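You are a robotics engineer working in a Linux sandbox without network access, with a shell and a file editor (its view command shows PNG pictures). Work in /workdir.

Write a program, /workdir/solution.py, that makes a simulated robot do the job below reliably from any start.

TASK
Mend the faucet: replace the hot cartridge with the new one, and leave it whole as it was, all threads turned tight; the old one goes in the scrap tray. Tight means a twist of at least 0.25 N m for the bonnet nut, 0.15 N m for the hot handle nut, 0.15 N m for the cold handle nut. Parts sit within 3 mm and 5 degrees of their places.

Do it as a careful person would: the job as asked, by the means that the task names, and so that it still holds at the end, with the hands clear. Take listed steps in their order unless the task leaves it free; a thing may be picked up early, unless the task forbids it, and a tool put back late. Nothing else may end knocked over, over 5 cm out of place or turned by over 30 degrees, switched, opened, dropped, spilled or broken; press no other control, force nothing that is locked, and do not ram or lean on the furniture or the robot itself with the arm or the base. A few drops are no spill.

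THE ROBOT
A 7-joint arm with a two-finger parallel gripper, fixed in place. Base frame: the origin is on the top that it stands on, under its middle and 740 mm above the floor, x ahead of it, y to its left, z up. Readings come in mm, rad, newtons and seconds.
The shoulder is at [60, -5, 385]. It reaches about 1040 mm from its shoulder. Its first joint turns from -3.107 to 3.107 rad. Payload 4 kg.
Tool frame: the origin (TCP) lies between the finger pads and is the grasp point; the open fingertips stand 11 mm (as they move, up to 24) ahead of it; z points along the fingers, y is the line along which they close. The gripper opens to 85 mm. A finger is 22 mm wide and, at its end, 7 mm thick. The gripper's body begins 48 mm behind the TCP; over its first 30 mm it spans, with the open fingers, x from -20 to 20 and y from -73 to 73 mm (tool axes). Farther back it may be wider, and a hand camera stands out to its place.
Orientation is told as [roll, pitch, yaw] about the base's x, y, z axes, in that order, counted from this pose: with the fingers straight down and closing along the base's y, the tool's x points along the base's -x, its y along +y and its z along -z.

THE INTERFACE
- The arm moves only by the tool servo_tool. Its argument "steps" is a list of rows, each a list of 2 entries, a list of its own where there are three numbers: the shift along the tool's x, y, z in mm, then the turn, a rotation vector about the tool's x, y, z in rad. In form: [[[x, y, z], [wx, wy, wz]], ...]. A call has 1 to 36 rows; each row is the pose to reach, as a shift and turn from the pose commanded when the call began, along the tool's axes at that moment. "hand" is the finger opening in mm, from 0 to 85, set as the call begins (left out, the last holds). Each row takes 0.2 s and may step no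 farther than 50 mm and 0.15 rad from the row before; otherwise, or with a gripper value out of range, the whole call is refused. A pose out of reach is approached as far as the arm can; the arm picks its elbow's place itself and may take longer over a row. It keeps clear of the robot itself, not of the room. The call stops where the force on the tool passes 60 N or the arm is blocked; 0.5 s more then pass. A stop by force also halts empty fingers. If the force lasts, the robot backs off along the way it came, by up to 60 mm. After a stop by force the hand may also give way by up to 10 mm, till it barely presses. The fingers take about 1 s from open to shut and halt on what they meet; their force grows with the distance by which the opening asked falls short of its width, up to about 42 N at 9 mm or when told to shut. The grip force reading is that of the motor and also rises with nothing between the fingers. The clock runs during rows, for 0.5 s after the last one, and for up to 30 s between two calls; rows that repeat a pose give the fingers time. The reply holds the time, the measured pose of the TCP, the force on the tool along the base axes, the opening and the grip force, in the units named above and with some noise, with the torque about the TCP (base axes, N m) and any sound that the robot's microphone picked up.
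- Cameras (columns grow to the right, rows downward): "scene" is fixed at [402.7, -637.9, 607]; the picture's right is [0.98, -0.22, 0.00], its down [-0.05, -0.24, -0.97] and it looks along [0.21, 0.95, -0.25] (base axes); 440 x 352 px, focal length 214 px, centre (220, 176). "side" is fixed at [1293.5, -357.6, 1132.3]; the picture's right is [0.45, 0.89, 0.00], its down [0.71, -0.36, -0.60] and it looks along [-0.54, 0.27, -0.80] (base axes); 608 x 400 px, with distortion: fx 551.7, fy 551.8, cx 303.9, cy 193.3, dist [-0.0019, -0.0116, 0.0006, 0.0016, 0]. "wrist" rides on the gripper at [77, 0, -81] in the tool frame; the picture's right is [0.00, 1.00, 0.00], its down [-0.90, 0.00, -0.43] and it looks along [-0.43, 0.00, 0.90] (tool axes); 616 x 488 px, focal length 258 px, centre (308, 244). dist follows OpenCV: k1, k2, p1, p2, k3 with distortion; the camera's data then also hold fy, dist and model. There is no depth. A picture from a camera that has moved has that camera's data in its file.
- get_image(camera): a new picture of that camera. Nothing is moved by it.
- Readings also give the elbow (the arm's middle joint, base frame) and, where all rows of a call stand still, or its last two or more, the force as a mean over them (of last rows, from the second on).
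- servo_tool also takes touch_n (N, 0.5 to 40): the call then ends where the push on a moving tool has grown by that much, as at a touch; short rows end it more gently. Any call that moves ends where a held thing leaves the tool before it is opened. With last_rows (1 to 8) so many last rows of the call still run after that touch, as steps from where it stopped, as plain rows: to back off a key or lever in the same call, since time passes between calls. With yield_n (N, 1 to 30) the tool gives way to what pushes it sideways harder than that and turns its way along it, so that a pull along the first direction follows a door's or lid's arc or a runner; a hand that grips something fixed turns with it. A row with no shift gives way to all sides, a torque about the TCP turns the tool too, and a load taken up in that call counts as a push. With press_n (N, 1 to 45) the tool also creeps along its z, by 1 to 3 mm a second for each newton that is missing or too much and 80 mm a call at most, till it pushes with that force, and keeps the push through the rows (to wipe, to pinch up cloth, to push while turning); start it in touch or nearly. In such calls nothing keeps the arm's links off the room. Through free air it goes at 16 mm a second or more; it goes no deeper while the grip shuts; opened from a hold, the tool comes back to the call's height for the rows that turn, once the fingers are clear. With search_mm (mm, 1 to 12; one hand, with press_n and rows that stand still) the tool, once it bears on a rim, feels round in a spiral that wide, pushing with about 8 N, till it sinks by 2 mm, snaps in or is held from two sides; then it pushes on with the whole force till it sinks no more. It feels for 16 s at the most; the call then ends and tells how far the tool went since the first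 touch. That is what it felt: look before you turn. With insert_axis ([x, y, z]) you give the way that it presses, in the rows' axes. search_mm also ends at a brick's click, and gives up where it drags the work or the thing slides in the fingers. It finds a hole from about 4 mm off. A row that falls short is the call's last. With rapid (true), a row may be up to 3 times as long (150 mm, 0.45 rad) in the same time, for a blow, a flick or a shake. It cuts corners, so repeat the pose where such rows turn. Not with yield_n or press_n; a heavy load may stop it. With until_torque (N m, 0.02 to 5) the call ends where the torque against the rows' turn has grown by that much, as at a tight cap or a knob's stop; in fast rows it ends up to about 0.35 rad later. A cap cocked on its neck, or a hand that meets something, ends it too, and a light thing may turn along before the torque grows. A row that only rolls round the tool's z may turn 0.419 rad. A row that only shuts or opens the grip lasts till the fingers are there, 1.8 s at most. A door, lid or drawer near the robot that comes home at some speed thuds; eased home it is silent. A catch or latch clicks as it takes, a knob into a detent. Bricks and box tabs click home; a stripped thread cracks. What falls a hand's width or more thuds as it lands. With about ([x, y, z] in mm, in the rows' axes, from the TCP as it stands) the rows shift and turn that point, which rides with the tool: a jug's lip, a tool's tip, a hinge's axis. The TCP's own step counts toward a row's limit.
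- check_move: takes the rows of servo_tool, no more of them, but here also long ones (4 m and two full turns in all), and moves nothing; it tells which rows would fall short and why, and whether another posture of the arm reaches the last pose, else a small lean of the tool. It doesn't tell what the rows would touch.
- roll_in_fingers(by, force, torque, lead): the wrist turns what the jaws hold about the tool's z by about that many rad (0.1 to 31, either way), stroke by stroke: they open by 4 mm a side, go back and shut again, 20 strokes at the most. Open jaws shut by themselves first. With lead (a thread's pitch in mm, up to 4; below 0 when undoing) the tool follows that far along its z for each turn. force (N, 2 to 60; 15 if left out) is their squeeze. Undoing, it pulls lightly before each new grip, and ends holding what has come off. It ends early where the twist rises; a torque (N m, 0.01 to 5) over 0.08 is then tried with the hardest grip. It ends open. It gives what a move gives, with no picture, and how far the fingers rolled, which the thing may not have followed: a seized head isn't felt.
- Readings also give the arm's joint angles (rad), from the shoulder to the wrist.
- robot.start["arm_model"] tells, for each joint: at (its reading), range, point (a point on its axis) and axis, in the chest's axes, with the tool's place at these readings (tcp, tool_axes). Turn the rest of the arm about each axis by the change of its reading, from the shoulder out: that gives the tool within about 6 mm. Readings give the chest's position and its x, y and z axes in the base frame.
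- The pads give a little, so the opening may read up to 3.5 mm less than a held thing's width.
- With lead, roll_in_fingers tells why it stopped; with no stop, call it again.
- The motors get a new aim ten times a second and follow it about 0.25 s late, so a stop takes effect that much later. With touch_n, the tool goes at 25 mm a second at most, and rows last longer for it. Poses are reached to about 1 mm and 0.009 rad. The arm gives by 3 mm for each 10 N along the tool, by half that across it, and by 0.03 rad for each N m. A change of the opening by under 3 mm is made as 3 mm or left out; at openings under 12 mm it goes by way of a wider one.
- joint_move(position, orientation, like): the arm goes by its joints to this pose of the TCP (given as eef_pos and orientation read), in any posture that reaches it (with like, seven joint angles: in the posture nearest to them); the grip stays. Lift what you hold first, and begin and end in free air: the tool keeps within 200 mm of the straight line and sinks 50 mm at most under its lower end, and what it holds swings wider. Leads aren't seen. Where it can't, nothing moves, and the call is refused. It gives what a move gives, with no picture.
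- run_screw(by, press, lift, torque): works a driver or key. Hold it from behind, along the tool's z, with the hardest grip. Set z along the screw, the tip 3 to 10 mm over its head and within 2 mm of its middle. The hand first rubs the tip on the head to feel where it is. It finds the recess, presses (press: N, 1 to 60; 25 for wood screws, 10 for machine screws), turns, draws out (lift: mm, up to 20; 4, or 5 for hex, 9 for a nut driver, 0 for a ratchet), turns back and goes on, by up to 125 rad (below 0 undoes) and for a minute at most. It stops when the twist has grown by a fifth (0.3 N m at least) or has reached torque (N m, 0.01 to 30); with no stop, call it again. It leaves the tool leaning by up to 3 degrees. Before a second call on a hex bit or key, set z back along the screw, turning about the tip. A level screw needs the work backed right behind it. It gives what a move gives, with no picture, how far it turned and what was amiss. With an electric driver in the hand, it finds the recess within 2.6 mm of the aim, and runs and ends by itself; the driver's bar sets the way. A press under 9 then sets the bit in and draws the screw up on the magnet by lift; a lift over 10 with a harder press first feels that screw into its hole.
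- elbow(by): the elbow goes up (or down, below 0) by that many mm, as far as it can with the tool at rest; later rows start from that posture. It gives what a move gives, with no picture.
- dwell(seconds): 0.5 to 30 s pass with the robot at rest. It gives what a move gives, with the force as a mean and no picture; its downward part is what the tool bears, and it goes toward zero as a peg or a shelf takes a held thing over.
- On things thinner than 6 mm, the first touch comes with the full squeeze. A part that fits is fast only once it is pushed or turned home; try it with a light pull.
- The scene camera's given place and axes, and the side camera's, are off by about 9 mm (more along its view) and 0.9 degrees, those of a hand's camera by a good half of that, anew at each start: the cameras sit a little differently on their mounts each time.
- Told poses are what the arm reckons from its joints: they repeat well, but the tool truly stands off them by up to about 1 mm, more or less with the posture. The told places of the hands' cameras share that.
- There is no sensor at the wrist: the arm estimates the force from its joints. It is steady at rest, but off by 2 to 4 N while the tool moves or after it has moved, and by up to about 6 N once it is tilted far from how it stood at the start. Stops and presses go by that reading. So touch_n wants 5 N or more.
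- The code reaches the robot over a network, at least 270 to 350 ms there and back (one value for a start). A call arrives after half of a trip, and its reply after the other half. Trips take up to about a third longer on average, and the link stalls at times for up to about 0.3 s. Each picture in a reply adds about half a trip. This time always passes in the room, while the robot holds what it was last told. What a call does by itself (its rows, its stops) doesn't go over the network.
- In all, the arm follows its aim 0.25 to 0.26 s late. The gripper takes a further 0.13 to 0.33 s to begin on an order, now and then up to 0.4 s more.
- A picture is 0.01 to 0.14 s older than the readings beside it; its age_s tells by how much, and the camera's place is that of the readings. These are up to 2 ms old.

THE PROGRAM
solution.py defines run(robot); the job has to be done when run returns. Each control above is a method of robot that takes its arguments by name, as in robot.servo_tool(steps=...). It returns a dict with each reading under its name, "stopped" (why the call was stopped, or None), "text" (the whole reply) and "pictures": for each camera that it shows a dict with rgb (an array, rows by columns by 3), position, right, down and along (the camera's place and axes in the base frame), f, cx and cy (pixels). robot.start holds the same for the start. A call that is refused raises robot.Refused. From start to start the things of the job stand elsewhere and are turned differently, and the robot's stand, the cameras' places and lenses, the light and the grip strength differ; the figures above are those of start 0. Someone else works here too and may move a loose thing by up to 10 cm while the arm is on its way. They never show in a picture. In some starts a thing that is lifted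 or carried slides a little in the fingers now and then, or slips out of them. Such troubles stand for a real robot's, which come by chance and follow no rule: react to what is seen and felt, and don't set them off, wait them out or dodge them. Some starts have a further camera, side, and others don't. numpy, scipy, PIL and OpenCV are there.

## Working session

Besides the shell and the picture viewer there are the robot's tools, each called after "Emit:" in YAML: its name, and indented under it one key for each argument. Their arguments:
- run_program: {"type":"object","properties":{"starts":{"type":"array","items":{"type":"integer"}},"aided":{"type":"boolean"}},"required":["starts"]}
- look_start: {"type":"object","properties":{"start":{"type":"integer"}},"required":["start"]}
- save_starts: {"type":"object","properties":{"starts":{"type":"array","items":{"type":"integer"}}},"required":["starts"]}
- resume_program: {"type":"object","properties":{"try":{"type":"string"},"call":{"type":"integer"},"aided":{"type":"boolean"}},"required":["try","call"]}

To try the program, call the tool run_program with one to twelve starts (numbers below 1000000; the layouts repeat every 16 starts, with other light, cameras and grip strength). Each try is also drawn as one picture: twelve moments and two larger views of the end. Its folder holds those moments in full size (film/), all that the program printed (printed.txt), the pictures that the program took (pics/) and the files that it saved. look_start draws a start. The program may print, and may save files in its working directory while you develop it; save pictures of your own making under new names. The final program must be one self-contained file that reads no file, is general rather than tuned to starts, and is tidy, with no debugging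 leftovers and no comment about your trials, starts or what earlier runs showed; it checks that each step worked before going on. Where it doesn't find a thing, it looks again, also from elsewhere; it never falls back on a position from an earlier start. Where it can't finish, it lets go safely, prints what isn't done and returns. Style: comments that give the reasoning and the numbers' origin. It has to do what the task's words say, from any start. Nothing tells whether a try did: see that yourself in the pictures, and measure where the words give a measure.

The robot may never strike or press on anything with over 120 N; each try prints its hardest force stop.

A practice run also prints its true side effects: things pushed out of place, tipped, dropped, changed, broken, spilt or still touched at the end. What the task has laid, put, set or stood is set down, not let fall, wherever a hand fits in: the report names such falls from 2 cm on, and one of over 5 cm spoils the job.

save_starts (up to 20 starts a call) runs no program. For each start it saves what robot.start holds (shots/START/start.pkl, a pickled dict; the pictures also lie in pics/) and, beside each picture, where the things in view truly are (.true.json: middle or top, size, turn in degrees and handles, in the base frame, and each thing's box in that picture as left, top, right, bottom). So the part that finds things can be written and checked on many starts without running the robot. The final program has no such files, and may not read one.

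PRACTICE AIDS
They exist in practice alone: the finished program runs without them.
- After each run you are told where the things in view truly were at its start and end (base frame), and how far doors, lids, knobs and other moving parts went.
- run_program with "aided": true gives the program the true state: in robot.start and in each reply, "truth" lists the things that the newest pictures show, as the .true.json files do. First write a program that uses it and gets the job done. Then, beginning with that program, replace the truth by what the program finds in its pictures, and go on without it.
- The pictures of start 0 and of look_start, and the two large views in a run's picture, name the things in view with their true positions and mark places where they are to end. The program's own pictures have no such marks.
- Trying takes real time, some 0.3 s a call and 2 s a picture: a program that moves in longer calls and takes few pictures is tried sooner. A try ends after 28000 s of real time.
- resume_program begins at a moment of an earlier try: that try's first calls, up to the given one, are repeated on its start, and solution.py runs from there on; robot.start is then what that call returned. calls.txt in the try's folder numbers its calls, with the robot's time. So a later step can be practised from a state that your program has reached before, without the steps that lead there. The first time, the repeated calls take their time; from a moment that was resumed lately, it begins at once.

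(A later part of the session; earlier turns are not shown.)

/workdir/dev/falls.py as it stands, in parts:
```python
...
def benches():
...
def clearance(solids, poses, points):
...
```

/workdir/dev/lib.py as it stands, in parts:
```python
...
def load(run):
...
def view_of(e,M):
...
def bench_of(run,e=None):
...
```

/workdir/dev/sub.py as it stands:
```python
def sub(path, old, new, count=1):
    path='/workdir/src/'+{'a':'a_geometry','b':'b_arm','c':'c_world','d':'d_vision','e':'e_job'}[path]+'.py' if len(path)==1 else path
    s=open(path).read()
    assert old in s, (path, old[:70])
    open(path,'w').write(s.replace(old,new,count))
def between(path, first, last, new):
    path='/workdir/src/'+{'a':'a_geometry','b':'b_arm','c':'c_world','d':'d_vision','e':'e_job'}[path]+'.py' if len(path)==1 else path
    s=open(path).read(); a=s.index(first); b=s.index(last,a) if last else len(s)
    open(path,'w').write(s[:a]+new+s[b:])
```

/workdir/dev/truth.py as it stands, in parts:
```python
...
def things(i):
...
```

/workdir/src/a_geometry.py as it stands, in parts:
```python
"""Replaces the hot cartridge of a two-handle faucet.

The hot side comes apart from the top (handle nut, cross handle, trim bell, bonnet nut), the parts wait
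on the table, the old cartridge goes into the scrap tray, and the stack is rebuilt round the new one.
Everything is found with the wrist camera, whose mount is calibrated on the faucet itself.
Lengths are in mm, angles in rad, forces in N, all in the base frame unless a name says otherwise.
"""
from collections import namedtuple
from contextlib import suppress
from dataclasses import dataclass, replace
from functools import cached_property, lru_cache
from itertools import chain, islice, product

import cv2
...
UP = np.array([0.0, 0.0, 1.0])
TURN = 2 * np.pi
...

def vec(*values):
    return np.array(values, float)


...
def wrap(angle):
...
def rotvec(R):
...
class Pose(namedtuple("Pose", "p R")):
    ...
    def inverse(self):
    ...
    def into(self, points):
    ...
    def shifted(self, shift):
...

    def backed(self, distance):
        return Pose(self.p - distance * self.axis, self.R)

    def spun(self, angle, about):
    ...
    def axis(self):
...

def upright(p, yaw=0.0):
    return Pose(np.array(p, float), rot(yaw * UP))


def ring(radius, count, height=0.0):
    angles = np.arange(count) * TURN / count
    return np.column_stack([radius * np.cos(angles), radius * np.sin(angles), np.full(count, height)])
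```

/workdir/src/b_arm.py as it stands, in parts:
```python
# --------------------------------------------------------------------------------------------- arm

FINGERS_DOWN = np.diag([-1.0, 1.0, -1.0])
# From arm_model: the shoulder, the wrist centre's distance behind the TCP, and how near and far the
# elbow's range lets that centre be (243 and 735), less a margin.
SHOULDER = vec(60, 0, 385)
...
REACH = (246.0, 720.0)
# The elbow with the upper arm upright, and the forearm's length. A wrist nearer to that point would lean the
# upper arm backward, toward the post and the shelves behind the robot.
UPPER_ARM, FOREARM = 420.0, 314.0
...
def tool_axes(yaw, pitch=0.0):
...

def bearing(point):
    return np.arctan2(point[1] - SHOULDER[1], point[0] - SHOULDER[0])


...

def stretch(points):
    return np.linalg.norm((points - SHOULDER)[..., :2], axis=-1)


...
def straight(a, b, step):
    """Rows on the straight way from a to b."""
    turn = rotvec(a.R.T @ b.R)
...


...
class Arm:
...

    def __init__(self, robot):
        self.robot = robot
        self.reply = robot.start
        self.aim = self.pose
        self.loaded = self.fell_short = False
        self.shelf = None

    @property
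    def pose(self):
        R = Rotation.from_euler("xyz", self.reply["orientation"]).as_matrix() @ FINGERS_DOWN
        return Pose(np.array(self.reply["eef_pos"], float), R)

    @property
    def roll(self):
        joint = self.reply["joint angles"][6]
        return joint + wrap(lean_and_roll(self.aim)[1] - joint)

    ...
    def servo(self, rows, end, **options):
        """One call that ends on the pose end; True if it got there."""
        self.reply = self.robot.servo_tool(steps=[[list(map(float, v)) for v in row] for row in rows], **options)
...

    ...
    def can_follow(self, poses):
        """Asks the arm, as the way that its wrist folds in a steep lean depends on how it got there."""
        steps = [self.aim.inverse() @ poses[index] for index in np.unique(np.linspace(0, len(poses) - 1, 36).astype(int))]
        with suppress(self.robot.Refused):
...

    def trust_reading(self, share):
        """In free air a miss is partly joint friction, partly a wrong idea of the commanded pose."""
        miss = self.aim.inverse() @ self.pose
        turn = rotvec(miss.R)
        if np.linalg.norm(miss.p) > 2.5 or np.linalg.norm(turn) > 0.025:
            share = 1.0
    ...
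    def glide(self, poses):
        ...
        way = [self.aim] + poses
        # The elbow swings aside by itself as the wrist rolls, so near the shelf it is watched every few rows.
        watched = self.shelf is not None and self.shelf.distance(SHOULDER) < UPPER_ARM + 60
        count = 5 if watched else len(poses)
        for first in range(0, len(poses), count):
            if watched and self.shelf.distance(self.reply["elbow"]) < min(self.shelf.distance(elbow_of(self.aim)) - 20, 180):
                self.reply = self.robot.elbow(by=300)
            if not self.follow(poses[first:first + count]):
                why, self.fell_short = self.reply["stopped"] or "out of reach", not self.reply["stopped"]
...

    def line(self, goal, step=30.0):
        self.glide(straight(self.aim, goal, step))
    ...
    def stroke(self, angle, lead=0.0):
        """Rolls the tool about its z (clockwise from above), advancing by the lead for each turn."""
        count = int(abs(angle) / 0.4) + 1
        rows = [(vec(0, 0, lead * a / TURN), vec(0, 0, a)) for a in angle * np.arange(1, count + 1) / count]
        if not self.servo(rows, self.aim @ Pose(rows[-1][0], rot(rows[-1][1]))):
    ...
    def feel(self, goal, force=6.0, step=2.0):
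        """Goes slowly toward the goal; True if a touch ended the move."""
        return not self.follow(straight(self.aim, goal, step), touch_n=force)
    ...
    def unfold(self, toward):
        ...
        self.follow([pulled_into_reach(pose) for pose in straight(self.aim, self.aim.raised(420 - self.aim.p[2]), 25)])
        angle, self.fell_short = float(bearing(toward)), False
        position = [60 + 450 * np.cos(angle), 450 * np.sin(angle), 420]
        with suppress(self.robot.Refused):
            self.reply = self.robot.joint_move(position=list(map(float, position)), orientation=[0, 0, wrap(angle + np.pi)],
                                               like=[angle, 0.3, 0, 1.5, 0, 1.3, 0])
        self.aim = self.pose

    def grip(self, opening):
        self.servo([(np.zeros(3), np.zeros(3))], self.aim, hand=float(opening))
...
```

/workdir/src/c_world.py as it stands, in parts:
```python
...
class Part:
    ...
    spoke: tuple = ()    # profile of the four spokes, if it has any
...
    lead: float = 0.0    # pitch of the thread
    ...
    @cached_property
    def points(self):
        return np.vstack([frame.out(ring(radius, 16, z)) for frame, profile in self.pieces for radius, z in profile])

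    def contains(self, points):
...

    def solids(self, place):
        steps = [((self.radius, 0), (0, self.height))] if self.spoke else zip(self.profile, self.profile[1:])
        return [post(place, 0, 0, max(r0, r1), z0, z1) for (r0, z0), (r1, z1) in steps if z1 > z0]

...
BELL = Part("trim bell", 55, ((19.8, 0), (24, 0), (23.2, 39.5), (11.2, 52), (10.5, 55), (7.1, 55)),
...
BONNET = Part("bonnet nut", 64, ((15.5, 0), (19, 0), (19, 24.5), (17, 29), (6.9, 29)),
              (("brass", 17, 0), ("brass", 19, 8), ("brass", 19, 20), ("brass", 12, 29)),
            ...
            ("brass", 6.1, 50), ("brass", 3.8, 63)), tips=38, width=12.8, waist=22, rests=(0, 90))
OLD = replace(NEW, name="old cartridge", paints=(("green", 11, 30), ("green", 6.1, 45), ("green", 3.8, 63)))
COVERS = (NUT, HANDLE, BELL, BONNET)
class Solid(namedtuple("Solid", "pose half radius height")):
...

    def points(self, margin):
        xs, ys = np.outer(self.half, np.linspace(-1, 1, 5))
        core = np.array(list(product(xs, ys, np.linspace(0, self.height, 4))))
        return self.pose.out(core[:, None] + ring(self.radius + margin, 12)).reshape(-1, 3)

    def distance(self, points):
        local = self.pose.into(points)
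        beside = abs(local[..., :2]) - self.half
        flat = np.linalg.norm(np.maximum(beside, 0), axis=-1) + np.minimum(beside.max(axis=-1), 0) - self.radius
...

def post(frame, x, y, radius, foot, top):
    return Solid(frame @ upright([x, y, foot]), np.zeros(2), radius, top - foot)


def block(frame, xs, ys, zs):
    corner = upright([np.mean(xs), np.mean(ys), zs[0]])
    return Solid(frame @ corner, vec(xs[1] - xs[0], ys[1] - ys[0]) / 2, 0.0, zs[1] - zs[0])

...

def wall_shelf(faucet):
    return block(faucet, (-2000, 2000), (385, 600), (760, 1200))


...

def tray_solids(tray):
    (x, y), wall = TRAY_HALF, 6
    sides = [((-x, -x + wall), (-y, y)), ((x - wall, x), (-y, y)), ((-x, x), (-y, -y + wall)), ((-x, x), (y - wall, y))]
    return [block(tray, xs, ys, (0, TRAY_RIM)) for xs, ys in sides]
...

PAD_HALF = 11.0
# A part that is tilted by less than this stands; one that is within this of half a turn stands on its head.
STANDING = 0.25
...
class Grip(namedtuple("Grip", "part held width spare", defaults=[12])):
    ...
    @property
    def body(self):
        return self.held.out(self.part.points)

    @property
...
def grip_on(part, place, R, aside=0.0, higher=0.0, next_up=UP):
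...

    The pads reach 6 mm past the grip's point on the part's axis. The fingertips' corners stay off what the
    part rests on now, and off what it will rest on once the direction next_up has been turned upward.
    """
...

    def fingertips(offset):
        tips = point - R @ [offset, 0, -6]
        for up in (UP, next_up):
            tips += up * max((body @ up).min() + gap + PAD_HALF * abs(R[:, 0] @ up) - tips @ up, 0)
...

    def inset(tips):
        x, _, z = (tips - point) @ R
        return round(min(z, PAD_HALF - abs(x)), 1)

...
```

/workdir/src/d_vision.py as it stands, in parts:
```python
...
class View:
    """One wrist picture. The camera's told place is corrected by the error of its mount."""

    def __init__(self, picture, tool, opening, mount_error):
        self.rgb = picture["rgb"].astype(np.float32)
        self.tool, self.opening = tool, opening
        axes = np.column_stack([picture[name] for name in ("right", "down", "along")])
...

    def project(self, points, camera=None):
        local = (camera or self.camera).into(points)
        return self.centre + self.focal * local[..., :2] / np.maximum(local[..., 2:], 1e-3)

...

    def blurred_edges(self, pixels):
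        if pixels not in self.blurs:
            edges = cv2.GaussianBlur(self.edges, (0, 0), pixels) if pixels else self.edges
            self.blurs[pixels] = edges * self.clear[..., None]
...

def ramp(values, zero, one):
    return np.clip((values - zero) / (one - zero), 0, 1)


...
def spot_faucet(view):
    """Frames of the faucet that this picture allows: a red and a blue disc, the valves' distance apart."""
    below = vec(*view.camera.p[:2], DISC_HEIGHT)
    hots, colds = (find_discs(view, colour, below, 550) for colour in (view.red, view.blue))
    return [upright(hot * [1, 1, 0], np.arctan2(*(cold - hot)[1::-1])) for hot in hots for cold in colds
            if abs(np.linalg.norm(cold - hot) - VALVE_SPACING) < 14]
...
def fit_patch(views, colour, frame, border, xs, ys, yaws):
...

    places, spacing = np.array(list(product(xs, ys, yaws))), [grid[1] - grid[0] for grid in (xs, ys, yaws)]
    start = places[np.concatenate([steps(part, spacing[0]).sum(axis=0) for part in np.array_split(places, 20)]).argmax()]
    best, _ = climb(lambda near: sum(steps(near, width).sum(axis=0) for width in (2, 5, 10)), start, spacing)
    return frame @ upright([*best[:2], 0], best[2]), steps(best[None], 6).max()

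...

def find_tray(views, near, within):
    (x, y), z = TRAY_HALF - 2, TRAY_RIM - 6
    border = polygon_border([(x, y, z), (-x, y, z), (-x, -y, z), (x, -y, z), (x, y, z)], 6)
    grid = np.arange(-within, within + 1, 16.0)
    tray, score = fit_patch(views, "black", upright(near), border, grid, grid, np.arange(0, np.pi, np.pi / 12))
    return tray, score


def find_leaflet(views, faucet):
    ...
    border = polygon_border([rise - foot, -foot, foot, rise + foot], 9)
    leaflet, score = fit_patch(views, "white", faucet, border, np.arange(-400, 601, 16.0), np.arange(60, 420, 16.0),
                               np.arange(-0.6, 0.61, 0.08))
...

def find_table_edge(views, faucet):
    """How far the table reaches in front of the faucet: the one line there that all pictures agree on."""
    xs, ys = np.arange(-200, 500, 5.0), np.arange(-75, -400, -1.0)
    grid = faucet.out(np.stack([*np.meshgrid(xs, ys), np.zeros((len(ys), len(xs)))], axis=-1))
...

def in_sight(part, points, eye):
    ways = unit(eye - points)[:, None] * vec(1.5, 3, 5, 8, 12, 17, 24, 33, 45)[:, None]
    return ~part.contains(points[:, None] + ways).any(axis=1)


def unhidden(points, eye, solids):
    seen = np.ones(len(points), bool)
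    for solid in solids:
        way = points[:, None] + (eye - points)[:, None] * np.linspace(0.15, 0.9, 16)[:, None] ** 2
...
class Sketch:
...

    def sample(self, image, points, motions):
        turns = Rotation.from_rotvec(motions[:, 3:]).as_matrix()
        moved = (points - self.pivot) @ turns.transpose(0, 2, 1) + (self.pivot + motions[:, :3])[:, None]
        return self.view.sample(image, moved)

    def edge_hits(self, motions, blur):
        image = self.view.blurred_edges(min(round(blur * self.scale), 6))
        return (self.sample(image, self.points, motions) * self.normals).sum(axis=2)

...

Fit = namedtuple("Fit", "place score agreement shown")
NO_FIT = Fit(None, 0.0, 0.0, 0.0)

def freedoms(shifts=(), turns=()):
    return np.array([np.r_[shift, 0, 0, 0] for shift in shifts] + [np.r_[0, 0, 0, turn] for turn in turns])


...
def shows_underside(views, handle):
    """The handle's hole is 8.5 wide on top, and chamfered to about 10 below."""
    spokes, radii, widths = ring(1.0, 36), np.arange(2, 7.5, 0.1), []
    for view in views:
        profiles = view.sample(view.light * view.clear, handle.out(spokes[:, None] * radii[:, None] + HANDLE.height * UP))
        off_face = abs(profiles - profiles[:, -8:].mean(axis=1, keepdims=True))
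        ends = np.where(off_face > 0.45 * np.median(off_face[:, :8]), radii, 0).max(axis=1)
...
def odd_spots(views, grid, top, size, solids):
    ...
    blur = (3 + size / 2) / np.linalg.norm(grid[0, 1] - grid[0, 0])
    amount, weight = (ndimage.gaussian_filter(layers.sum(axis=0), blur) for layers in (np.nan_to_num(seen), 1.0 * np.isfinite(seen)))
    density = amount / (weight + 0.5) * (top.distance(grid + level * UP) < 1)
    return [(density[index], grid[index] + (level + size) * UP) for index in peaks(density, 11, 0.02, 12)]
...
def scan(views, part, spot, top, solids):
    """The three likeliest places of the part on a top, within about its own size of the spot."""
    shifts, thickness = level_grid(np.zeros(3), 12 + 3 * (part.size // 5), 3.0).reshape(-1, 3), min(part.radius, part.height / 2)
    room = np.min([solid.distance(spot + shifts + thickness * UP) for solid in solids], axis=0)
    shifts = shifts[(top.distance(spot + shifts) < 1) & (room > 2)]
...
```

```bash
cd /workdir; dev/py <<'E'
for run in ('034_start50','034_start52','034_start58','034_start59'):
    b=bench_of(run); b.places={BONNET:b.seats[BONNET],NEW:b.seats[NEW]}
    seat=b.seats[BELL]
    out=[]
    for yaw in np.arange(24)*TURN/24:
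        pose,grip=grip_on(BELL,seat,tool_axes(yaw+seat.yaw))
        out.append(b.room_for(pose,grip))
    print(run,np.round(out))
E
```

```text
034_start50 [-inf -inf -inf  15.  15.  15.  15.  15.  15.   5.   5.   5.   5.   5.
  15.  15.  15.  15.  15.  15.  15.  15. -inf -inf]
034_start52 [ 15.  15.  15.  15.  15.  15.  15.  15.  15.   5.   5. -inf -inf -inf
 -inf -inf  15.  15.  15.  15.  15.  15.  15.  15.]
034_start58 [-inf -inf -inf  15.  15.  15.  15.  15.  14.   3.   3.   3.   3.   3.
  15.  15.  15.  15.  15.  15.  15.  15. -inf -inf]
034_start59 [-inf -inf -inf  15.  15.  15.  15.  15.  15.   5.   5.   5.   5.   5.
  15.  15.  15.  15.  15.  15.  15.  15. -inf -inf]
```

```bash
cd /workdir; dev/py <<'E'
for d in sorted(glob.glob('/workdir/runs/03[04]*')):
    run=os.path.basename(d); D=pickle.load(open(d+'/log.pkl','rb')); F,M,E=load(run)
    b=bench_of(run)
    # overviews: first three pictures after the spotting picture(s)
    idx=[i for i,e in enumerate(E) if 'sight' in e['stack'] or any('sight' in s for s in e['stack'])]
    vs=[view_of(E[i],M) for i in idx[:3]] if idx else None
    lf,sc=find_leaflet(vs,F); tr,ts=find_tray(vs,F.out([150,50,0]),450)
    tl=[t for e in D['log'] for t in e.get('truth') or [] if t['name']=='leaflet']
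    print(run,idx[:1],'leaf %.2f'%sc,np.round(F.into(lf.p)[:2]),round(np.degrees(wrap(lf.yaw-F.yaw))),tl and np.round(lf.into(tl[0]['centre'])),'tray %.2f'%ts,'edge',D['edge'])
E
```

```text
030_start48 [0] leaf 0.67 [-53. 243.] 15 [ -0.  96. 133.] tray 0.99 edge -158.0
030_start49 [1] leaf 0.85 [ 49. 262.] 18 [  0.  95. 133.] tray 0.75 edge -161.0
030_start51 [0] leaf 0.63 [-62. 272.] 11 [  1.  94. 133.] tray 0.75 edge -161.0
030_start53 [1] leaf 0.52 [ -7. 273.] 16 [ -2.  98. 133.] tray 0.91 edge -159.0
030_start54 [1] leaf 0.59 [112. 260.] 20 [ -1.  96. 133.] tray 0.76 edge -160.0
030_start55 [1] leaf 1.00 [ 35. 137.] 14 [ -1.  95. 133.] tray 0.77 edge -154.0
030_start56 [0] leaf 0.67 [ 27. 233.] 15 [  0.  98. 133.] tray 0.81 edge -161.0
030_start62 [0] leaf 0.66 [ 11. 229.] -19 [ -2.  95. 133.] tray 0.75 edge -159.0
030_start63 [0] leaf 0.99 [ 31. 153.] 8 [ -0.  97. 133.] tray 0.98 edge -160.0
034_start50 [0] leaf 0.66 [-81. 245.] 1 [ -1.  95. 133.] tray 0.99 edge -158.0
034_start52 [1] leaf 0.53 [ 82. 322.] -4 [ -0.  97. 133.] tray 0.77 edge -160.0
034_start57 [1] leaf 1.00 [ 74. 145.] 0 [  0.  96. 133.] tray 0.91 edge -159.0
034_start58 [0] leaf 0.67 [ 22. 261.] -1 [ -1.  95. 133.] tray 0.59 edge -161.0
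034_start59 [5] leaf 0.63 [-145.  199.] -14 [ -2.  94. 133.] tray 0.98 edge -157.0
034_start60 [1] leaf 0.63 [ 32. 180.] 5 [  0.  96. 133.] tray 0.76 edge -160.0
034_start61 [1] leaf 0.72 [-31. 246.] 6 [ -1.  96. 133.] tray 0.97 edge -159.0
034_start64 [1] leaf 0.67 [-54. 244.] 16 [  1.  94. 133.] tray 1.00 edge -160.0
034_start65 [0] leaf 0.85 [ 49. 261.] 18 [  0.  96. 133.] tray 0.76 edge -159.0
```

```bash
cd /workdir; cat dev/falls.py | head -40; dev/py <<'E'
exec(open('/workdir/dev/falls.py').read().split('if __name__')[0])
for k,b in benches().items() if isinstance(benches(),dict) else enumerate(benches()):
    F=b.faucet
    print(k,np.round(F.p[:2]),round(np.degrees(F.yaw)),'hot',round(stretch(F.p)),'cold',round(stretch(F.out([202,0,0]))),'base in F',np.round(F.into([0,0,0])[:2]),'new',np.round(F.into(b.places[NEW].p)[:2]),round(stretch(b.places[NEW].p)),'tray',np.round(F.into(b.tray.p)[:2]),round(stretch(b.tray.p)))
E
```

```text
RUNS=['030_start48','030_start49','029_start2','030_start51','028_start4','030_start53','030_start54','030_start55','030_start56','022_start9','022_start10','025_start11','029_start12','028_start13','030_start62','030_start63']
def benches():
    if os.path.exists('/tmp/benches.pkl'): data=pickle.load(open('/tmp/benches.pkl','rb'))
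    else:
        data=[]
        for r in RUNS:
            d=pickle.load(open(f'/workdir/runs/{r}/log.pkl','rb'))
            pl=next(e['places'] for e in d['log'] if e.get('places') and len(e['places'])==6 and e['places']['bonnet nut'][0][2]<30)
            d.pop('log'); d['places']=pl; data.append(d)
        pickle.dump(data,open('/tmp/benches.pkl','wb'))
    out=[]
    for d in data:
        b=Bench(Pose(*d['faucet'])); b.tray=Pose(*d['tray']); b.leaflet=d['leaflet'] and Pose(*d['leaflet']); b.table_edge=d['edge']
        b.places={PARTS[k]:Pose(*v) for k,v in d['places'].items()}; out.append(b)
    return out
def fall(b,part,rng):
    solids=b.solids(without=part)
    while True:
        goal=b.faucet.into(b.places[part].p); p=b.faucet.out(goal*rng.uniform(0.3,1)*[1,1,0]+[*rng.normal(0,25,2),0])
        tilt=rng.choice([0,90,90,180] if part in (NUT,BELL,BONNET) else [0] if part is HANDLE else [90])
        a=rng.uniform(0,TURN); way=vec(np.cos(a),np.sin(a),0)
        R=rot((a+np.pi/2+rng.normal(0,0.5)+np.pi*rng.integers(2))*UP)@rot([0,np.radians(tilt),0])
        place=part.resting(R,p)
        if clearance(solids,[place],part.points)<1 or deck_board(b.faucet).distance(p+45*UP)<0: continue
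        for _ in range(int(rng.exponential(120 if tilt==90 else 35)/2)):
            nxt=place.shifted(2*way)
            if clearance(solids,[nxt],part.points)<0.5:
                for _ in range(int(rng.exponential(4))):
                    place=place.shifted(-2*way)
                break
            place=nxt
        if b.faucet.into(place.out(part.middle))[1]<b.table_edge: return None
        return place
def clearance(solids, poses, points):
    cloud = np.vstack([pose.out(points) for pose in poses])
    c=np.array([s.pose.out([0,0,s.height/2]) for s in solids]); r=np.array([np.hypot(np.hypot(*s.half)+s.radius,s.height/2) for s in solids])
    lb=np.sqrt(np.maximum(((cloud**2).sum(1)[:,None]-2*cloud@c.T).min(0)+(c**2).sum(1),0))-r
    best=np.inf
    for i in np.argsort(lb):
        if lb[i]>=min(best,40): return min(best,lb[i])
0 [449.  40.] 0 hot 391 cold 592 base in F [-449.  -40.] new [298.  44.] 692 tray [450.  31.] 842
1 [ 448. -110.] 0 hot 404 cold 600 base in F [-448.  109.] new [337. -93.] 754 tray [382. 145.] 771
2 [399.  41.] 0 hot 342 cold 543 base in F [-399.  -40.] new [280. -80.] 621 tray [419.  48.] 763
3 [399.  40.] 0 hot 341 cold 543 base in F [-399.  -40.] new [311. -62.] 651 tray [417. 134.] 776
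4 [ 679. -310.] 135 hot 693 cold 505 base in F [700. 261.] new [162. -83.] 580 tray [432.  67.] 271
5 [350. -11.] 0 hot 290 cold 492 base in F [-350.   10.] new [454. -93.] 751 tray [375.  92.] 669
6 [350.  40.] 0 hot 292 cold 493 base in F [-349.  -40.] new [158.  86.] 464 tray [365. 109.] 671
7 [ 349. -110.] 0 hot 309 cold 503 base in F [-349.  110.] new [326. -13.] 628 tray [369. 122.] 658
8 [400. -11.] 0 hot 340 cold 542 base in F [-400.   10.] new [362.  69.] 705 tray [359. 194.] 722
9 [395. 169.] 45 hot 375 cold 570 base in F [-399.  160.] new [62. 58.] 423 tray [413. -41.] 785
10 [299. -10.] 0 hot 239 cold 441 base in F [-299.   10.] new [284. -92.] 533 tray [387. 173.] 647
11 [325. 310.] 45 hot 408 cold 609 base in F [-449.   10.] new [ 70. -80.] 479 tray [410. -12.] 817
12 [449.  40.] 0 hot 392 cold 593 base in F [-449.  -41.] new [358. -25.] 747 tray [420.  92.] 820
13 [499. -60.] 0 hot 443 cold 644 base in F [-499.   60.] new [ 278. -116.] 739 tray [351.  86.] 791
14 [399. -59.] 0 hot 344 cold 545 base in F [-399.   59.] new [390. -96.] 746 tray [396. 165.] 743
15 [399. -11.] 0 hot 339 cold 541 base in F [-399.   10.] new [429. -85.] 774 tray [363. 103.] 708
```

```bash
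cd /workdir; dev/py <<'E'
exec(open('/workdir/dev/falls.py').read().split('if __name__')[0])
B=benches(); rng=np.random.default_rng(0)
import copy
bad=0
for k in range(160):
    a=B[rng.integers(16)]; F=a.faucet.shifted(vec(*rng.choice([-50,0,50],2),0))
    if not 235<stretch(F.p)<700: continue
    b=Bench(F); b.table_edge=-160
    o=B[rng.integers(16)]; b.tray=F@o.faucet.inverse()@o.tray
    o=B[rng.integers(16)]; b.leaflet=F@o.faucet.inverse()@o.leaflet
    while True:
        p=upright(F.out([rng.uniform(30,460),rng.uniform(-116,90),0]))
        if clearance(b.solids()+[tray_floor(b.tray)],[p],NEW.points)>8 and deck_board(F).distance(p.p+45*UP)>18: break
    b.places[NEW]=p
    if stretch(p.p)>860 or stretch(b.tray.p)>900 or stretch(p.p)<250: continue
    s=''
    for part in COVERS:
        if part.lead:
            for roll in (-2.2,2.2):
                pose,grip=grip_on(part,b.seats[part],facing(F.p,roll))
                if not in_reach(pose): s+=f' {part.name} thread out of reach'
        plan=next(b.plans(part,b.places[part]),None)
        if plan is None: s+=f' no plan {part.name}'; break
        del b.places[part]
        pose=next(b.parkings(plan.grip,np.eye(3),F.p),None)
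        if pose is None: s+=f' no parking {part.name}'; break
        b.places[part]=pose@plan.grip.held
    plan=next(b.plans(OLD,b.places[OLD]),None)
    if plan is None: s+=' no plan OLD'
    else:
        del b.places[OLD]
        pose=next(b.tray_stances(plan.grip,plan.rest),None)
        if pose is None: s+=' no tray'
        else: b.places[OLD]=pose@plan.grip.held
    plan=next(b.plans(NEW,p),None)
    if plan is None: s+=' no plan NEW'
    elif plan.direct:
        del b.places[NEW]
        if b.stances(plan.grip,b.seats[NEW])[0][1]<5: s+=' NEW no stance'
    if s: print(k,s,'hot',round(stretch(F.p)),'new',np.round(F.into(p.p)[:2]),round(stretch(p.p)),'tray',round(stretch(b.tray.p)),flush=True)
E
```

```text
0  no tray hot 443 new [344.  -4.] 786 tray 872
1  no tray hot 399 new [ 212. -110.] 601 tray 836
4  no tray hot 489 new [340.  -8.] 830 tray 860
7  no tray hot 489 new [175. -85.] 671 tray 881
8  no tray hot 439 new [115. -97.] 565 tray 863
10  no tray hot 440 new [219.  81.] 663 tray 818
11  no tray hot 356 new [297.  89.] 635 tray 792
14  no tray hot 400 new [94. 84.] 514 tray 826
16  no tray hot 419 new [250.  75.] 681 tray 822
18  no tray hot 351 new [412. -69.] 751 tray 787
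21  no tray hot 439 new [ 387. -114.] 835 tray 863
25  no tray hot 351 new [178.  89.] 548 tray 799
28  no tray hot 400 new [452.   2.] 847 tray 801
33  no tray hot 400 new [233.  72.] 643 tray 836
34  no tray hot 400 new [  62. -102.] 451 tray 826
39  no tray hot 400 new [170.  89.] 587 tray 806
41  no tray hot 351 new [374. -50.] 714 tray 788
42  no tray hot 443 new [396. -87.] 848 tray 844
48  no tray hot 452 new [283. -90.] 748 tray 864
49  no tray hot 390 new [416. -98.] 813 tray 816
53  no tray hot 390 new [200.  88.] 594 tray 824
54  no tray hot 440 new [329. -88.] 775 tray 859
66  no tray hot 393 new [357. -93.] 761 tray 809
68  no tray hot 392 new [141. -84.] 532 tray 800
69  no tray hot 351 new [321. -40.] 662 tray 781
72  no plan NEW hot 339 new [112. -92.] 463 tray 764
73  no tray hot 420 new [ 123. -101.] 574 tray 817
79  no tray hot 351 new [311. -65.] 650 tray 798
81  no tray hot 440 new [  91. -113.] 545 tray 816
83  no tray hot 443 new [142. -85.] 603 tray 860
90  no plan NEW hot 649 new [ 86. -99.] 606 tray 306
91  no tray hot 408 new [ 144. -115.] 572 tray 828
105  no tray hot 408 new [217.  86.] 626 tray 839
108  no tray hot 439 new [255.  81.] 698 tray 854
109  no tray hot 489 new [ 83. -90.] 581 tray 860
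112  no tray hot 408 new [210.  87.] 619 tray 823
113  no tray hot 389 new [ 116. -109.] 519 tray 799
115  no tray hot 467 new [169. -84.] 654 tray 875
116  no tray hot 391 new [380. -98.] 772 tray 812
117  no tray hot 672 new [286. -43.] 448 tray 238
118  no tray hot 408 new [ 292. -113.] 715 tray 823
128  no tray hot 391 new [307. -72.] 697 tray 802
136  no tray hot 442 new [389.  41.] 827 tray 810
137  no tray hot 440 new [313. -31.] 754 tray 843
142  no tray hot 375 new [291. -97.] 682 tray 785
145  no tray hot 408 new [398. -42.] 808 tray 805
149  no tray hot 443 new [270.  43.] 709 tray 791
154  no tray hot 420 new [289.  59.] 685 tray 815
157  no tray hot 467 new [ 272. -101.] 757 tray 808
158  no tray hot 489 new [ 88. -93.] 587 tray 860
```

```bash
cd /workdir; dev/py <<'E'
exec(open('/workdir/dev/falls.py').read().split('if __name__')[0])
B=benches(); rng=np.random.default_rng(0)
import time
for k in range(120):
    a=B[rng.integers(16) if k%4 else 4]; F=a.faucet.shifted(vec(*rng.choice([-50,0,50],2),0))
    if not 235<stretch(F.p)<700: continue
    b=Bench(F); b.table_edge=-160
    o=B[rng.integers(16)]; b.tray=F@o.faucet.inverse()@o.tray
    o=B[rng.integers(16)]; b.leaflet=F@o.faucet.inverse()@o.leaflet
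    if stretch(b.tray.p)>940: continue
    for part in COVERS: del b.places[part]
    t0=time.time(); found=None
    for plan in b.plans(OLD,b.places[OLD]):
        pose=next(b.tray_stances(plan.grip,plan.rest),None)
        if pose is not None: found=plan; break
    if found is None or time.time()-t0>3: print(k,'hot',round(stretch(F.p)),'tray',round(stretch(b.tray.p)),'NONE' if found is None else round(np.pi-found.pose.tilt,2),'%.0fs'%(time.time()-t0),flush=True)
E
```

```text
36 hot 672 tray 259 NONE 0s
40 hot 626 tray 252 NONE 0s
49 hot 502 tray 915 0.65 4s
```

```bash
cd /workdir; cp -r src /workdir/dev/src_v3; awk 'length>120{print FILENAME":"FNR": "length}' src/*.py; python3 - <<'E'
import ast,glob
for f in sorted(glob.glob('/workdir/src/*.py')):
    t=ast.parse(open(f).read())
    print(f[-12:],[ (n.name,n.end_lineno-n.lineno) for n in ast.walk(t) if isinstance(n,(ast.FunctionDef,ast.ClassDef)) and not ast.get_docstring(n) and n.end_lineno-n.lineno>1])
E
python3 -m pyflakes --version; python3 -m flake8 --version; python3 -m pycodestyle --version
```

```text
src/b_arm.py:166: 122
src/b_arm.py:168: 138
src/b_arm.py:186: 125
src/b_arm.py:250: 124
src/c_world.py:96: 121
src/d_vision.py:226: 121
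src/d_vision.py:376: 122
src/d_vision.py:389: 133
src/d_vision.py:404: 129
src/e_job.py:194: 122
src/e_job.py:203: 126
src/e_job.py:290: 122
src/e_job.py:337: 141
src/e_job.py:547: 133
src/e_job.py:755: 131
src/e_job.py:836: 136
_geometry.py [('ring', 2)]
src/b_arm.py [('coordinates', 3), ('pose_at', 3), ('__init__', 5), ('pose', 2), ('roll', 2)]
c/c_world.py [('block', 2), ('tray_solids', 3), ('solids', 2), ('points', 3), ('distance', 5), ('fingertips', 4), ('inset', 2)]
/d_vision.py [('find_tray', 5), ('in_sight', 2), ('unhidden', 5), ('__init__', 8), ('project', 2), ('blurred_edges', 4), ('misses', 3), ('steps', 3), ('__init__', 14), ('sample', 3), ('edge_hits', 2)]
src/e_job.py [('Job', 528), ('run', 11), ('off_centre', 2), ('__init__', 5), ('in_tray', 2), ('solids', 4), ('__init__', 4), ('route', 4), ('travel', 7), ('look_from', 5), ('look_round', 3), ('survey', 7), ('find_tray', 10), ('relocate', 3), ('hover', 2), ('close_on', 3), ('carry', 2), ('let_go', 4), ('back_off', 4), ('lift_off', 9), ('take_off', 3), ('scrap', 7), ('fit', 15), ('free', 2), ('handy', 4), ('lookouts', 3), ('sight', 5)]
python3.13: No module named pyflakes
python3.13: No module named flake8
python3.13: No module named pycodestyle
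```

```bash
cd /workdir; python3 - <<'E'
exec(open('dev/sub.py').read())
# ---- a
between('a','"""Replaces','from collections','''"""Replaces the hot cartridge of a two-handle faucet.

The hot side comes apart from the top (handle nut, cross handle, trim bell, bonnet nut), the parts wait
on the table, the old cartridge goes into the scrap tray, and the stack is rebuilt round the new one.

Everything is found with the wrist camera, whose mount is calibrated on the faucet's two index discs.
A part is recognised by laying the outline of its model over the edges in the pictures. Grips and ways
are planned against plain solids that stand for the things. Each step checks its result; after a mishap
the part is sought again, set upright if it has fallen over, and the step starts anew.

Lengths are in mm, angles in rad, forces in N, all in the base frame unless a name says otherwise.
"""
''')
sub('a','''def vec(*values):''','''
def vec(*values):''')
sub('a','''def upright(p, yaw=0.0):
''','''def upright(p, yaw=0.0):
    """A frame with its z axis straight up."""
''')
sub('a','''def ring(radius, count, height=0.0):
''','''def ring(radius, count, height=0.0):
    """Points evenly spread over a level circle round the z axis."""
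''')
sub('a','''    def backed(self, distance):
''','''    def backed(self, distance):
        """This frame, drawn back along its own z axis."""
''')
# ---- b
between('b','\n# ------','FINGERS_DOWN','''

# --------------------------------------------------------------------------------------------- arm

''')
between('b','FINGERS_DOWN = np','# The elbow with','''# The tool's axes at orientation zero, and the wrist camera's place in the tool frame, as the robot's data tell.
FINGERS_DOWN = np.diag([-1.0, 1.0, -1.0])
CAMERA = vec(77, 0, -81)
# From arm_model: the shoulder, the wrist centre's distance behind the TCP, and how near and far the
# elbow's range lets that centre be (243 and 735), less a margin.
SHOULDER = vec(60, 0, 385)
WRIST_BACK = 309.5
REACH = (246.0, 720.0)
''')
sub('b','''# The elbow with the upper arm upright, and the forearm's length. A wrist nearer to that point would lean the
# upper arm backward, toward the post and the shelves behind the robot.''','''# The links' lengths, and the elbow with the upper arm upright. A wrist that is nearer to that point than the
# forearm is long would lean the upper arm backward, toward the post and the shelves behind the robot.''')
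sub('b','''def bearing(point):
''','''def bearing(point):
    """The point's direction from the shoulder, seen from above."""
''')
sub('b','''def stretch(points):
''','''def stretch(points):
    """The level distance of points from the shoulder."""
''')
sub('b','''    """Rows on the straight way from a to b."""''','''    """Rows on the straight way from a to b. They turn by 0.12 rad at most, of the 0.15 that a row may."""''')
sub('b','''    @property
    def pose(self):
''','''    @property
    def pose(self):
        """The tool's pose as last read."""
''')
sub('b','''    def roll(self):
''','''    def roll(self):
        """The tool's roll as lean_and_roll reckons it, but on the turn that the last joint is really on."""
''')
sub('b','''        self.reply = robot.start
        self.aim = self.pose
        self.loaded = self.fell_short = False
        self.shelf = None
''','''        self.reply = robot.start
        self.aim = self.pose        # the pose last commanded
        self.loaded = False         # whether the fingers are meant to hold something
        self.fell_short = False     # whether the present posture has failed to reach a pose
        self.shelf = None           # the solid that the elbow has to keep off
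''')
sub('b','''        """One call that ends on the pose end; True if it got there."""''','''        """One call that ends on the pose end; True if it got there. Fingers that shut have lost their load."""''')
between('b','        steps = [self.aim.inverse() @ poses[index]','    def trust_reading','''        picks = np.unique(np.linspace(0, len(poses) - 1, 36).astype(int))
        steps = [self.aim.inverse() @ poses[index] for index in picks]
        with suppress(self.robot.Refused):
            reply = self.robot.check_move(steps=[[step.p.tolist(), rotvec(step.R).tolist()] for step in steps])
            return "fall short" not in reply["text"]
        return False

''')
sub('b','''        """In free air a miss is partly joint friction, partly a wrong idea of the commanded pose."""''','''        """In free air a miss is partly joint friction, partly a wrong idea of the commanded pose.

        Friction leaves about 1 mm and 0.009 rad, so a miss of nearly three times that is all of the second kind.
        """''')
between('b','        # The elbow swings aside by itself','            if not self.follow(poses[first','''        # The elbow swings aside by itself as the wrist rolls, so near the shelf it is watched every few rows.
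        watched = self.shelf is not None and self.shelf.distance(SHOULDER) < UPPER_ARM + 60
        count = 5 if watched else len(poses)
        for first in range(0, len(poses), count):
            if watched:
                self.mind_elbow()
''')
sub('b','''    def line(self, goal, step=30.0):''','''    def mind_elbow(self):
        """Raises the elbow again if it has swung toward the shelf, to within twice the links' thickness."""
        if self.shelf.distance(self.reply["elbow"]) < min(self.shelf.distance(elbow_of(self.aim)) - 20, 180):
            self.reply = self.robot.elbow(by=300)

    def line(self, goal, step=30.0):''')
sub('b','''        """Rolls the tool about its z (clockwise from above), advancing by the lead for each turn."""
''','''        """Rolls the tool about its z (clockwise from above), advancing by the lead for each turn."""
        # A row that only rolls may turn by 0.419 rad.
''')
sub('b','''        """Goes slowly toward the goal; True if a touch ended the move."""''','''        """Goes slowly toward the goal; True if a touch ended the move. The force reading wanders by 4 N."""''')
between('b','        angle, self.fell_short =','    def grip(self','''        angle, self.fell_short = float(bearing(toward)), False
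        position = SHOULDER + vec(450 * np.cos(angle), 450 * np.sin(angle), 35)
        with suppress(self.robot.Refused):
            self.reply = self.robot.joint_move(position=position.tolist(), orientation=[0, 0, wrap(angle + np.pi)],
                                               like=[angle, 0.3, 0, 1.5, 0, 1.3, 0])
        self.aim = self.pose

''')
# ---- c
sub('c','''    flutes: int = 0      # how many lines along its side stand for its flutes, or streaks of light, in a picture''','''    flutes: int = 0      # how many lines along its side stand for its flutes or its streaks of light''')
sub('c','''    def points(self):
        return np.vstack([frame''','''    def points(self):
        """Points on all its rims."""
        return np.vstack([frame''')
sub('c','''    def solids(self, place):
''','''    def solids(self, place):
        """Cylinders that enclose it at this place."""
''')
sub('c','''(("black", 8, 0), ("black", 15, 0)), tips=23, width=48, waist=22, rests=(0, 91, 134, 180), flutes=6)''','''(("black", 8, 0), ("black", 15, 0)),
            tips=23, width=48, waist=22, rests=(0, 91, 134, 180), flutes=6)''')
sub('c','''OLD = replace(NEW,''','''# The old cartridge has the same shape, but is green with verdigris.
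OLD = replace(NEW,''')
sub('c','''    def points(self, margin):
''','''    def points(self, margin):
        """Points whose hull is the prism, widened by the margin."""
''')
sub('c','''    def distance(self, points):
''','''    def distance(self, points):
        """How far the points are from it; below zero inside."""
''')
sub('c','''def post(frame, x, y, radius, foot, top):
''','''def post(frame, x, y, radius, foot, top):
    """A cylinder along the frame's z axis."""
''')
sub('c','''def block(frame, xs, ys, zs):
''','''def block(frame, xs, ys, zs):
    """A box over these ranges of the frame."""
''')
sub('c','''def wall_shelf(faucet):
''','''def wall_shelf(faucet):
    """The shelves on the wall behind the faucet; they hang at the elbow's height."""
''')
sub('c','''def tray_solids(tray):
''','''def tray_solids(tray):
    """The tray's four walls."""
''')
sub('c','''PAD_HALF = 11.0
''','''# A finger is 22 wide.
PAD_HALF = 11.0
''')
sub('c','''    def body(self):
''','''    def body(self):
        """The part's points in the tool frame."""
''')
sub('c','''    The pads reach 6 mm past the grip's point on the part's axis. The fingertips' corners stay off what the
    part rests on now, and off what it will rest on once the direction next_up has been turned upward.''','''    The pads reach 6 mm past the grip's point on the part's axis, or sit aside or higher by so much. The
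    fingertips' corners stay off what the part rests on now, and off what it will rest on once the direction
    next_up has been turned upward.''')
sub('c','''    def inset(tips):
''','''    def inset(tips):
        """How far inside the pads' border the grip's point lies."""
''')
sub('c','''    def fingertips(offset):
''','''    def fingertips(offset):
        """The point between the fingertips, this far to one side of the grip's point."""
''')
# ---- d
sub('d','''    """One wrist picture. The camera's told place is corrected by the error of its mount."""''','''    """One wrist picture. The camera's told place is corrected by the error of its mount.

    Brightness and colour cast differ from camera to camera, so the colour maps are scaled by the wood of the
    table. Each ramps from 0 to 1 in the gap between its own material's value and that of the next one.
    """''')
sub('d','''    def project(self, points, camera=None):
''','''    def project(self, points, camera=None):
        """The pixels that show these points."""
''')
sub('d','''    def blurred_edges(self, pixels):
''','''    def blurred_edges(self, pixels):
        """The edges, spread so that an outline finds them from this far off."""
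''')
sub('d','''def ramp(values, zero, one):
''','''def ramp(values, zero, one):
    """0 up to the value zero, 1 from the value one on, and linear between them."""
''')
sub('d','''    """Frames of the faucet that this picture allows: a red and a blue disc, the valves' distance apart."""''','''    """Frames of the faucet that this picture allows: a red and a blue disc, the valves' distance apart.

    Before it is calibrated, the camera's mount puts that distance off by up to 14 mm.
    """''')
between('d','    places, spacing = np.array(list(product(xs','    best, _ = climb(lambda near','''    places, spacing = np.array(list(product(xs, ys, yaws))), [grid[1] - grid[0] for grid in (xs, ys, yaws)]
    scores = np.concatenate([steps(some, spacing[0]).sum(axis=0) for some in np.array_split(places, 20)])
    start = places[scores.argmax()]
''')
sub('d','''def find_tray(views, near, within):
''','''def find_tray(views, near, within):
    """The black tray's frame, and its score. Its border is taken a little under the rim."""
''')
sub('d','''    tray, score = fit_patch(views, "black", upright(near), border, grid, grid, np.arange(0, np.pi, np.pi / 12))
    return tray, score
''','''    return fit_patch(views, "black", upright(near), border, grid, grid, np.arange(0, np.pi, np.pi / 12))
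''')
between('d','    leaflet, score = fit_patch(views, "white"','\n\ndef find_table_edge','''    return fit_patch(views, "white", faucet, border, np.arange(-400, 601, 16.0), np.arange(60, 420, 16.0),
                     np.arange(-0.6, 0.61, 0.08))
''')
sub('d','''def in_sight(part, points, eye):
''','''def in_sight(part, points, eye):
    """Which of the part's own points it does not hide from the eye."""
''')
sub('d','''def unhidden(points, eye, solids):
''','''def unhidden(points, eye, solids):
    """Which points no solid hides from the eye."""
''')
sub('d','''    def sample(self, image, points, motions):
''','''    def sample(self, image, points, motions):
        """The image at the points, in one row for each motion."""
''')
sub('d','''    def edge_hits(self, motions, blur):
''','''    def edge_hits(self, motions, blur):
        """Up to 1 where an edge runs along the outline, down to -1 where one crosses it; the blur is in mm."""
''')
sub('d','''Fit = namedtuple("Fit"''','''# A place for a part, its score, the share of the outline in view that is matched, and the share that is in view.
Fit = namedtuple("Fit"''')
sub('d','''def freedoms(shifts=(), turns=()):
''','''def freedoms(shifts=(), turns=()):
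    """The shifts and the turns as rows of motions."""
''')
sub('d','''        profiles = view.sample(view.light * view.clear, handle.out(spokes[:, None] * radii[:, None] + HANDLE.height * UP))
''','''        profiles = view.sample(view.light * view.clear, rays)
''')
sub('d','''    spokes, radii, widths = ring(1.0, 36), np.arange(2, 7.5, 0.1), []
''','''    radii, widths = np.arange(2, 7.5, 0.1), []
    rays = handle.out(ring(1.0, 36)[:, None] * radii[:, None] + HANDLE.height * UP)
''')
sub('d','''    amount, weight = (ndimage.gaussian_filter(layers.sum(axis=0), blur) for layers in (np.nan_to_num(seen), 1.0 * np.isfinite(seen)))
''','''    amount = ndimage.gaussian_filter(np.nansum(seen, axis=0), blur)
    weight = ndimage.gaussian_filter(np.isfinite(seen).sum(axis=0, dtype=float), blur)
''')
sub('d','''    shifts, thickness = level_grid(np.zeros(3), 12 + 3 * (part.size // 5), 3.0).reshape(-1, 3), min(part.radius, part.height / 2)
''','''    shifts = level_grid(np.zeros(3), 12 + 3 * (part.size // 5), 3.0).reshape(-1, 3)
    thickness = min(part.radius, part.height / 2)
''')
E
sed -n 120,135p src/b_arm.py; awk 'length>120{print FILENAME":"FNR": "$0}' src/[a-d]*.py
```

```text
    @property
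    def pose(self):
        R = Rotation.from_euler("xyz", self.reply["orientation"]).as_matrix() @ FINGERS_DOWN
        return Pose(np.array(self.reply["eef_pos"], float), R)

    @property
    def roll(self):
        joint = self.reply["joint angles"][6]
        return joint + wrap(lean_and_roll(self.aim)[1] - joint)

    @property
    def opening(self):
        return self.reply["opening"]

    @property
src/b_arm.py:166:         steps = [self.aim.inverse() @ poses[index] for index in np.unique(np.linspace(0, len(poses) - 1, 36).astype(int))]
src/b_arm.py:168:             return "fall short" not in self.robot.check_move(steps=[[step.p.tolist(), rotvec(step.R).tolist()] for step in steps])["text"]
src/b_arm.py:186:             if watched and self.shelf.distance(self.reply["elbow"]) < min(self.shelf.distance(elbow_of(self.aim)) - 20, 180):
src/b_arm.py:250:             self.reply = self.robot.joint_move(position=list(map(float, position)), orientation=[0, 0, wrap(angle + np.pi)],
src/c_world.py:96:            ((11, 0), (11, 18), (11, 26.5), (11, 33), (6.1, 33), (6.1, 57), (3.8, 57), (3.8, 69), (2.5, 69), (2.5, 78.5)),
src/d_vision.py:226:     start = places[np.concatenate([steps(part, spacing[0]).sum(axis=0) for part in np.array_split(places, 20)]).argmax()]
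src/d_vision.py:376:         profiles = view.sample(view.light * view.clear, handle.out(spokes[:, None] * radii[:, None] + HANDLE.height * UP))
src/d_vision.py:389:     amount, weight = (ndimage.gaussian_filter(layers.sum(axis=0), blur) for layers in (np.nan_to_num(seen), 1.0 * np.isfinite(seen)))
src/d_vision.py:404:     shifts, thickness = level_grid(np.zeros(3), 12 + 3 * (part.size // 5), 3.0).reshape(-1, 3), min(part.radius, part.height / 2)Traceback (most recent call last):
  File "<stdin>", line 31, in <module>
  File "<string>", line 8, in between
ValueError: substring not found
```

```bash
cd /workdir; head -c 200 src/b_arm.py | cat -A | head -5; tail -c 120 src/a_geometry.py | cat -A; diff -rq src dev/src_v3
```

```text
# --------------------------------------------------------------------------------------------- arm$
$
FINGERS_DOWN = np.diag([-1.0, 1.0, -1.0])$
# From arm_model: the shoulder, the wrist centre's distan * TURN / count$
    return np.column_stack([radius * np.cos(angles), radius * np.sin(angles), np.full(count, height)])$
$
Files src/a_geometry.py and dev/src_v3/a_geometry.py differ
```

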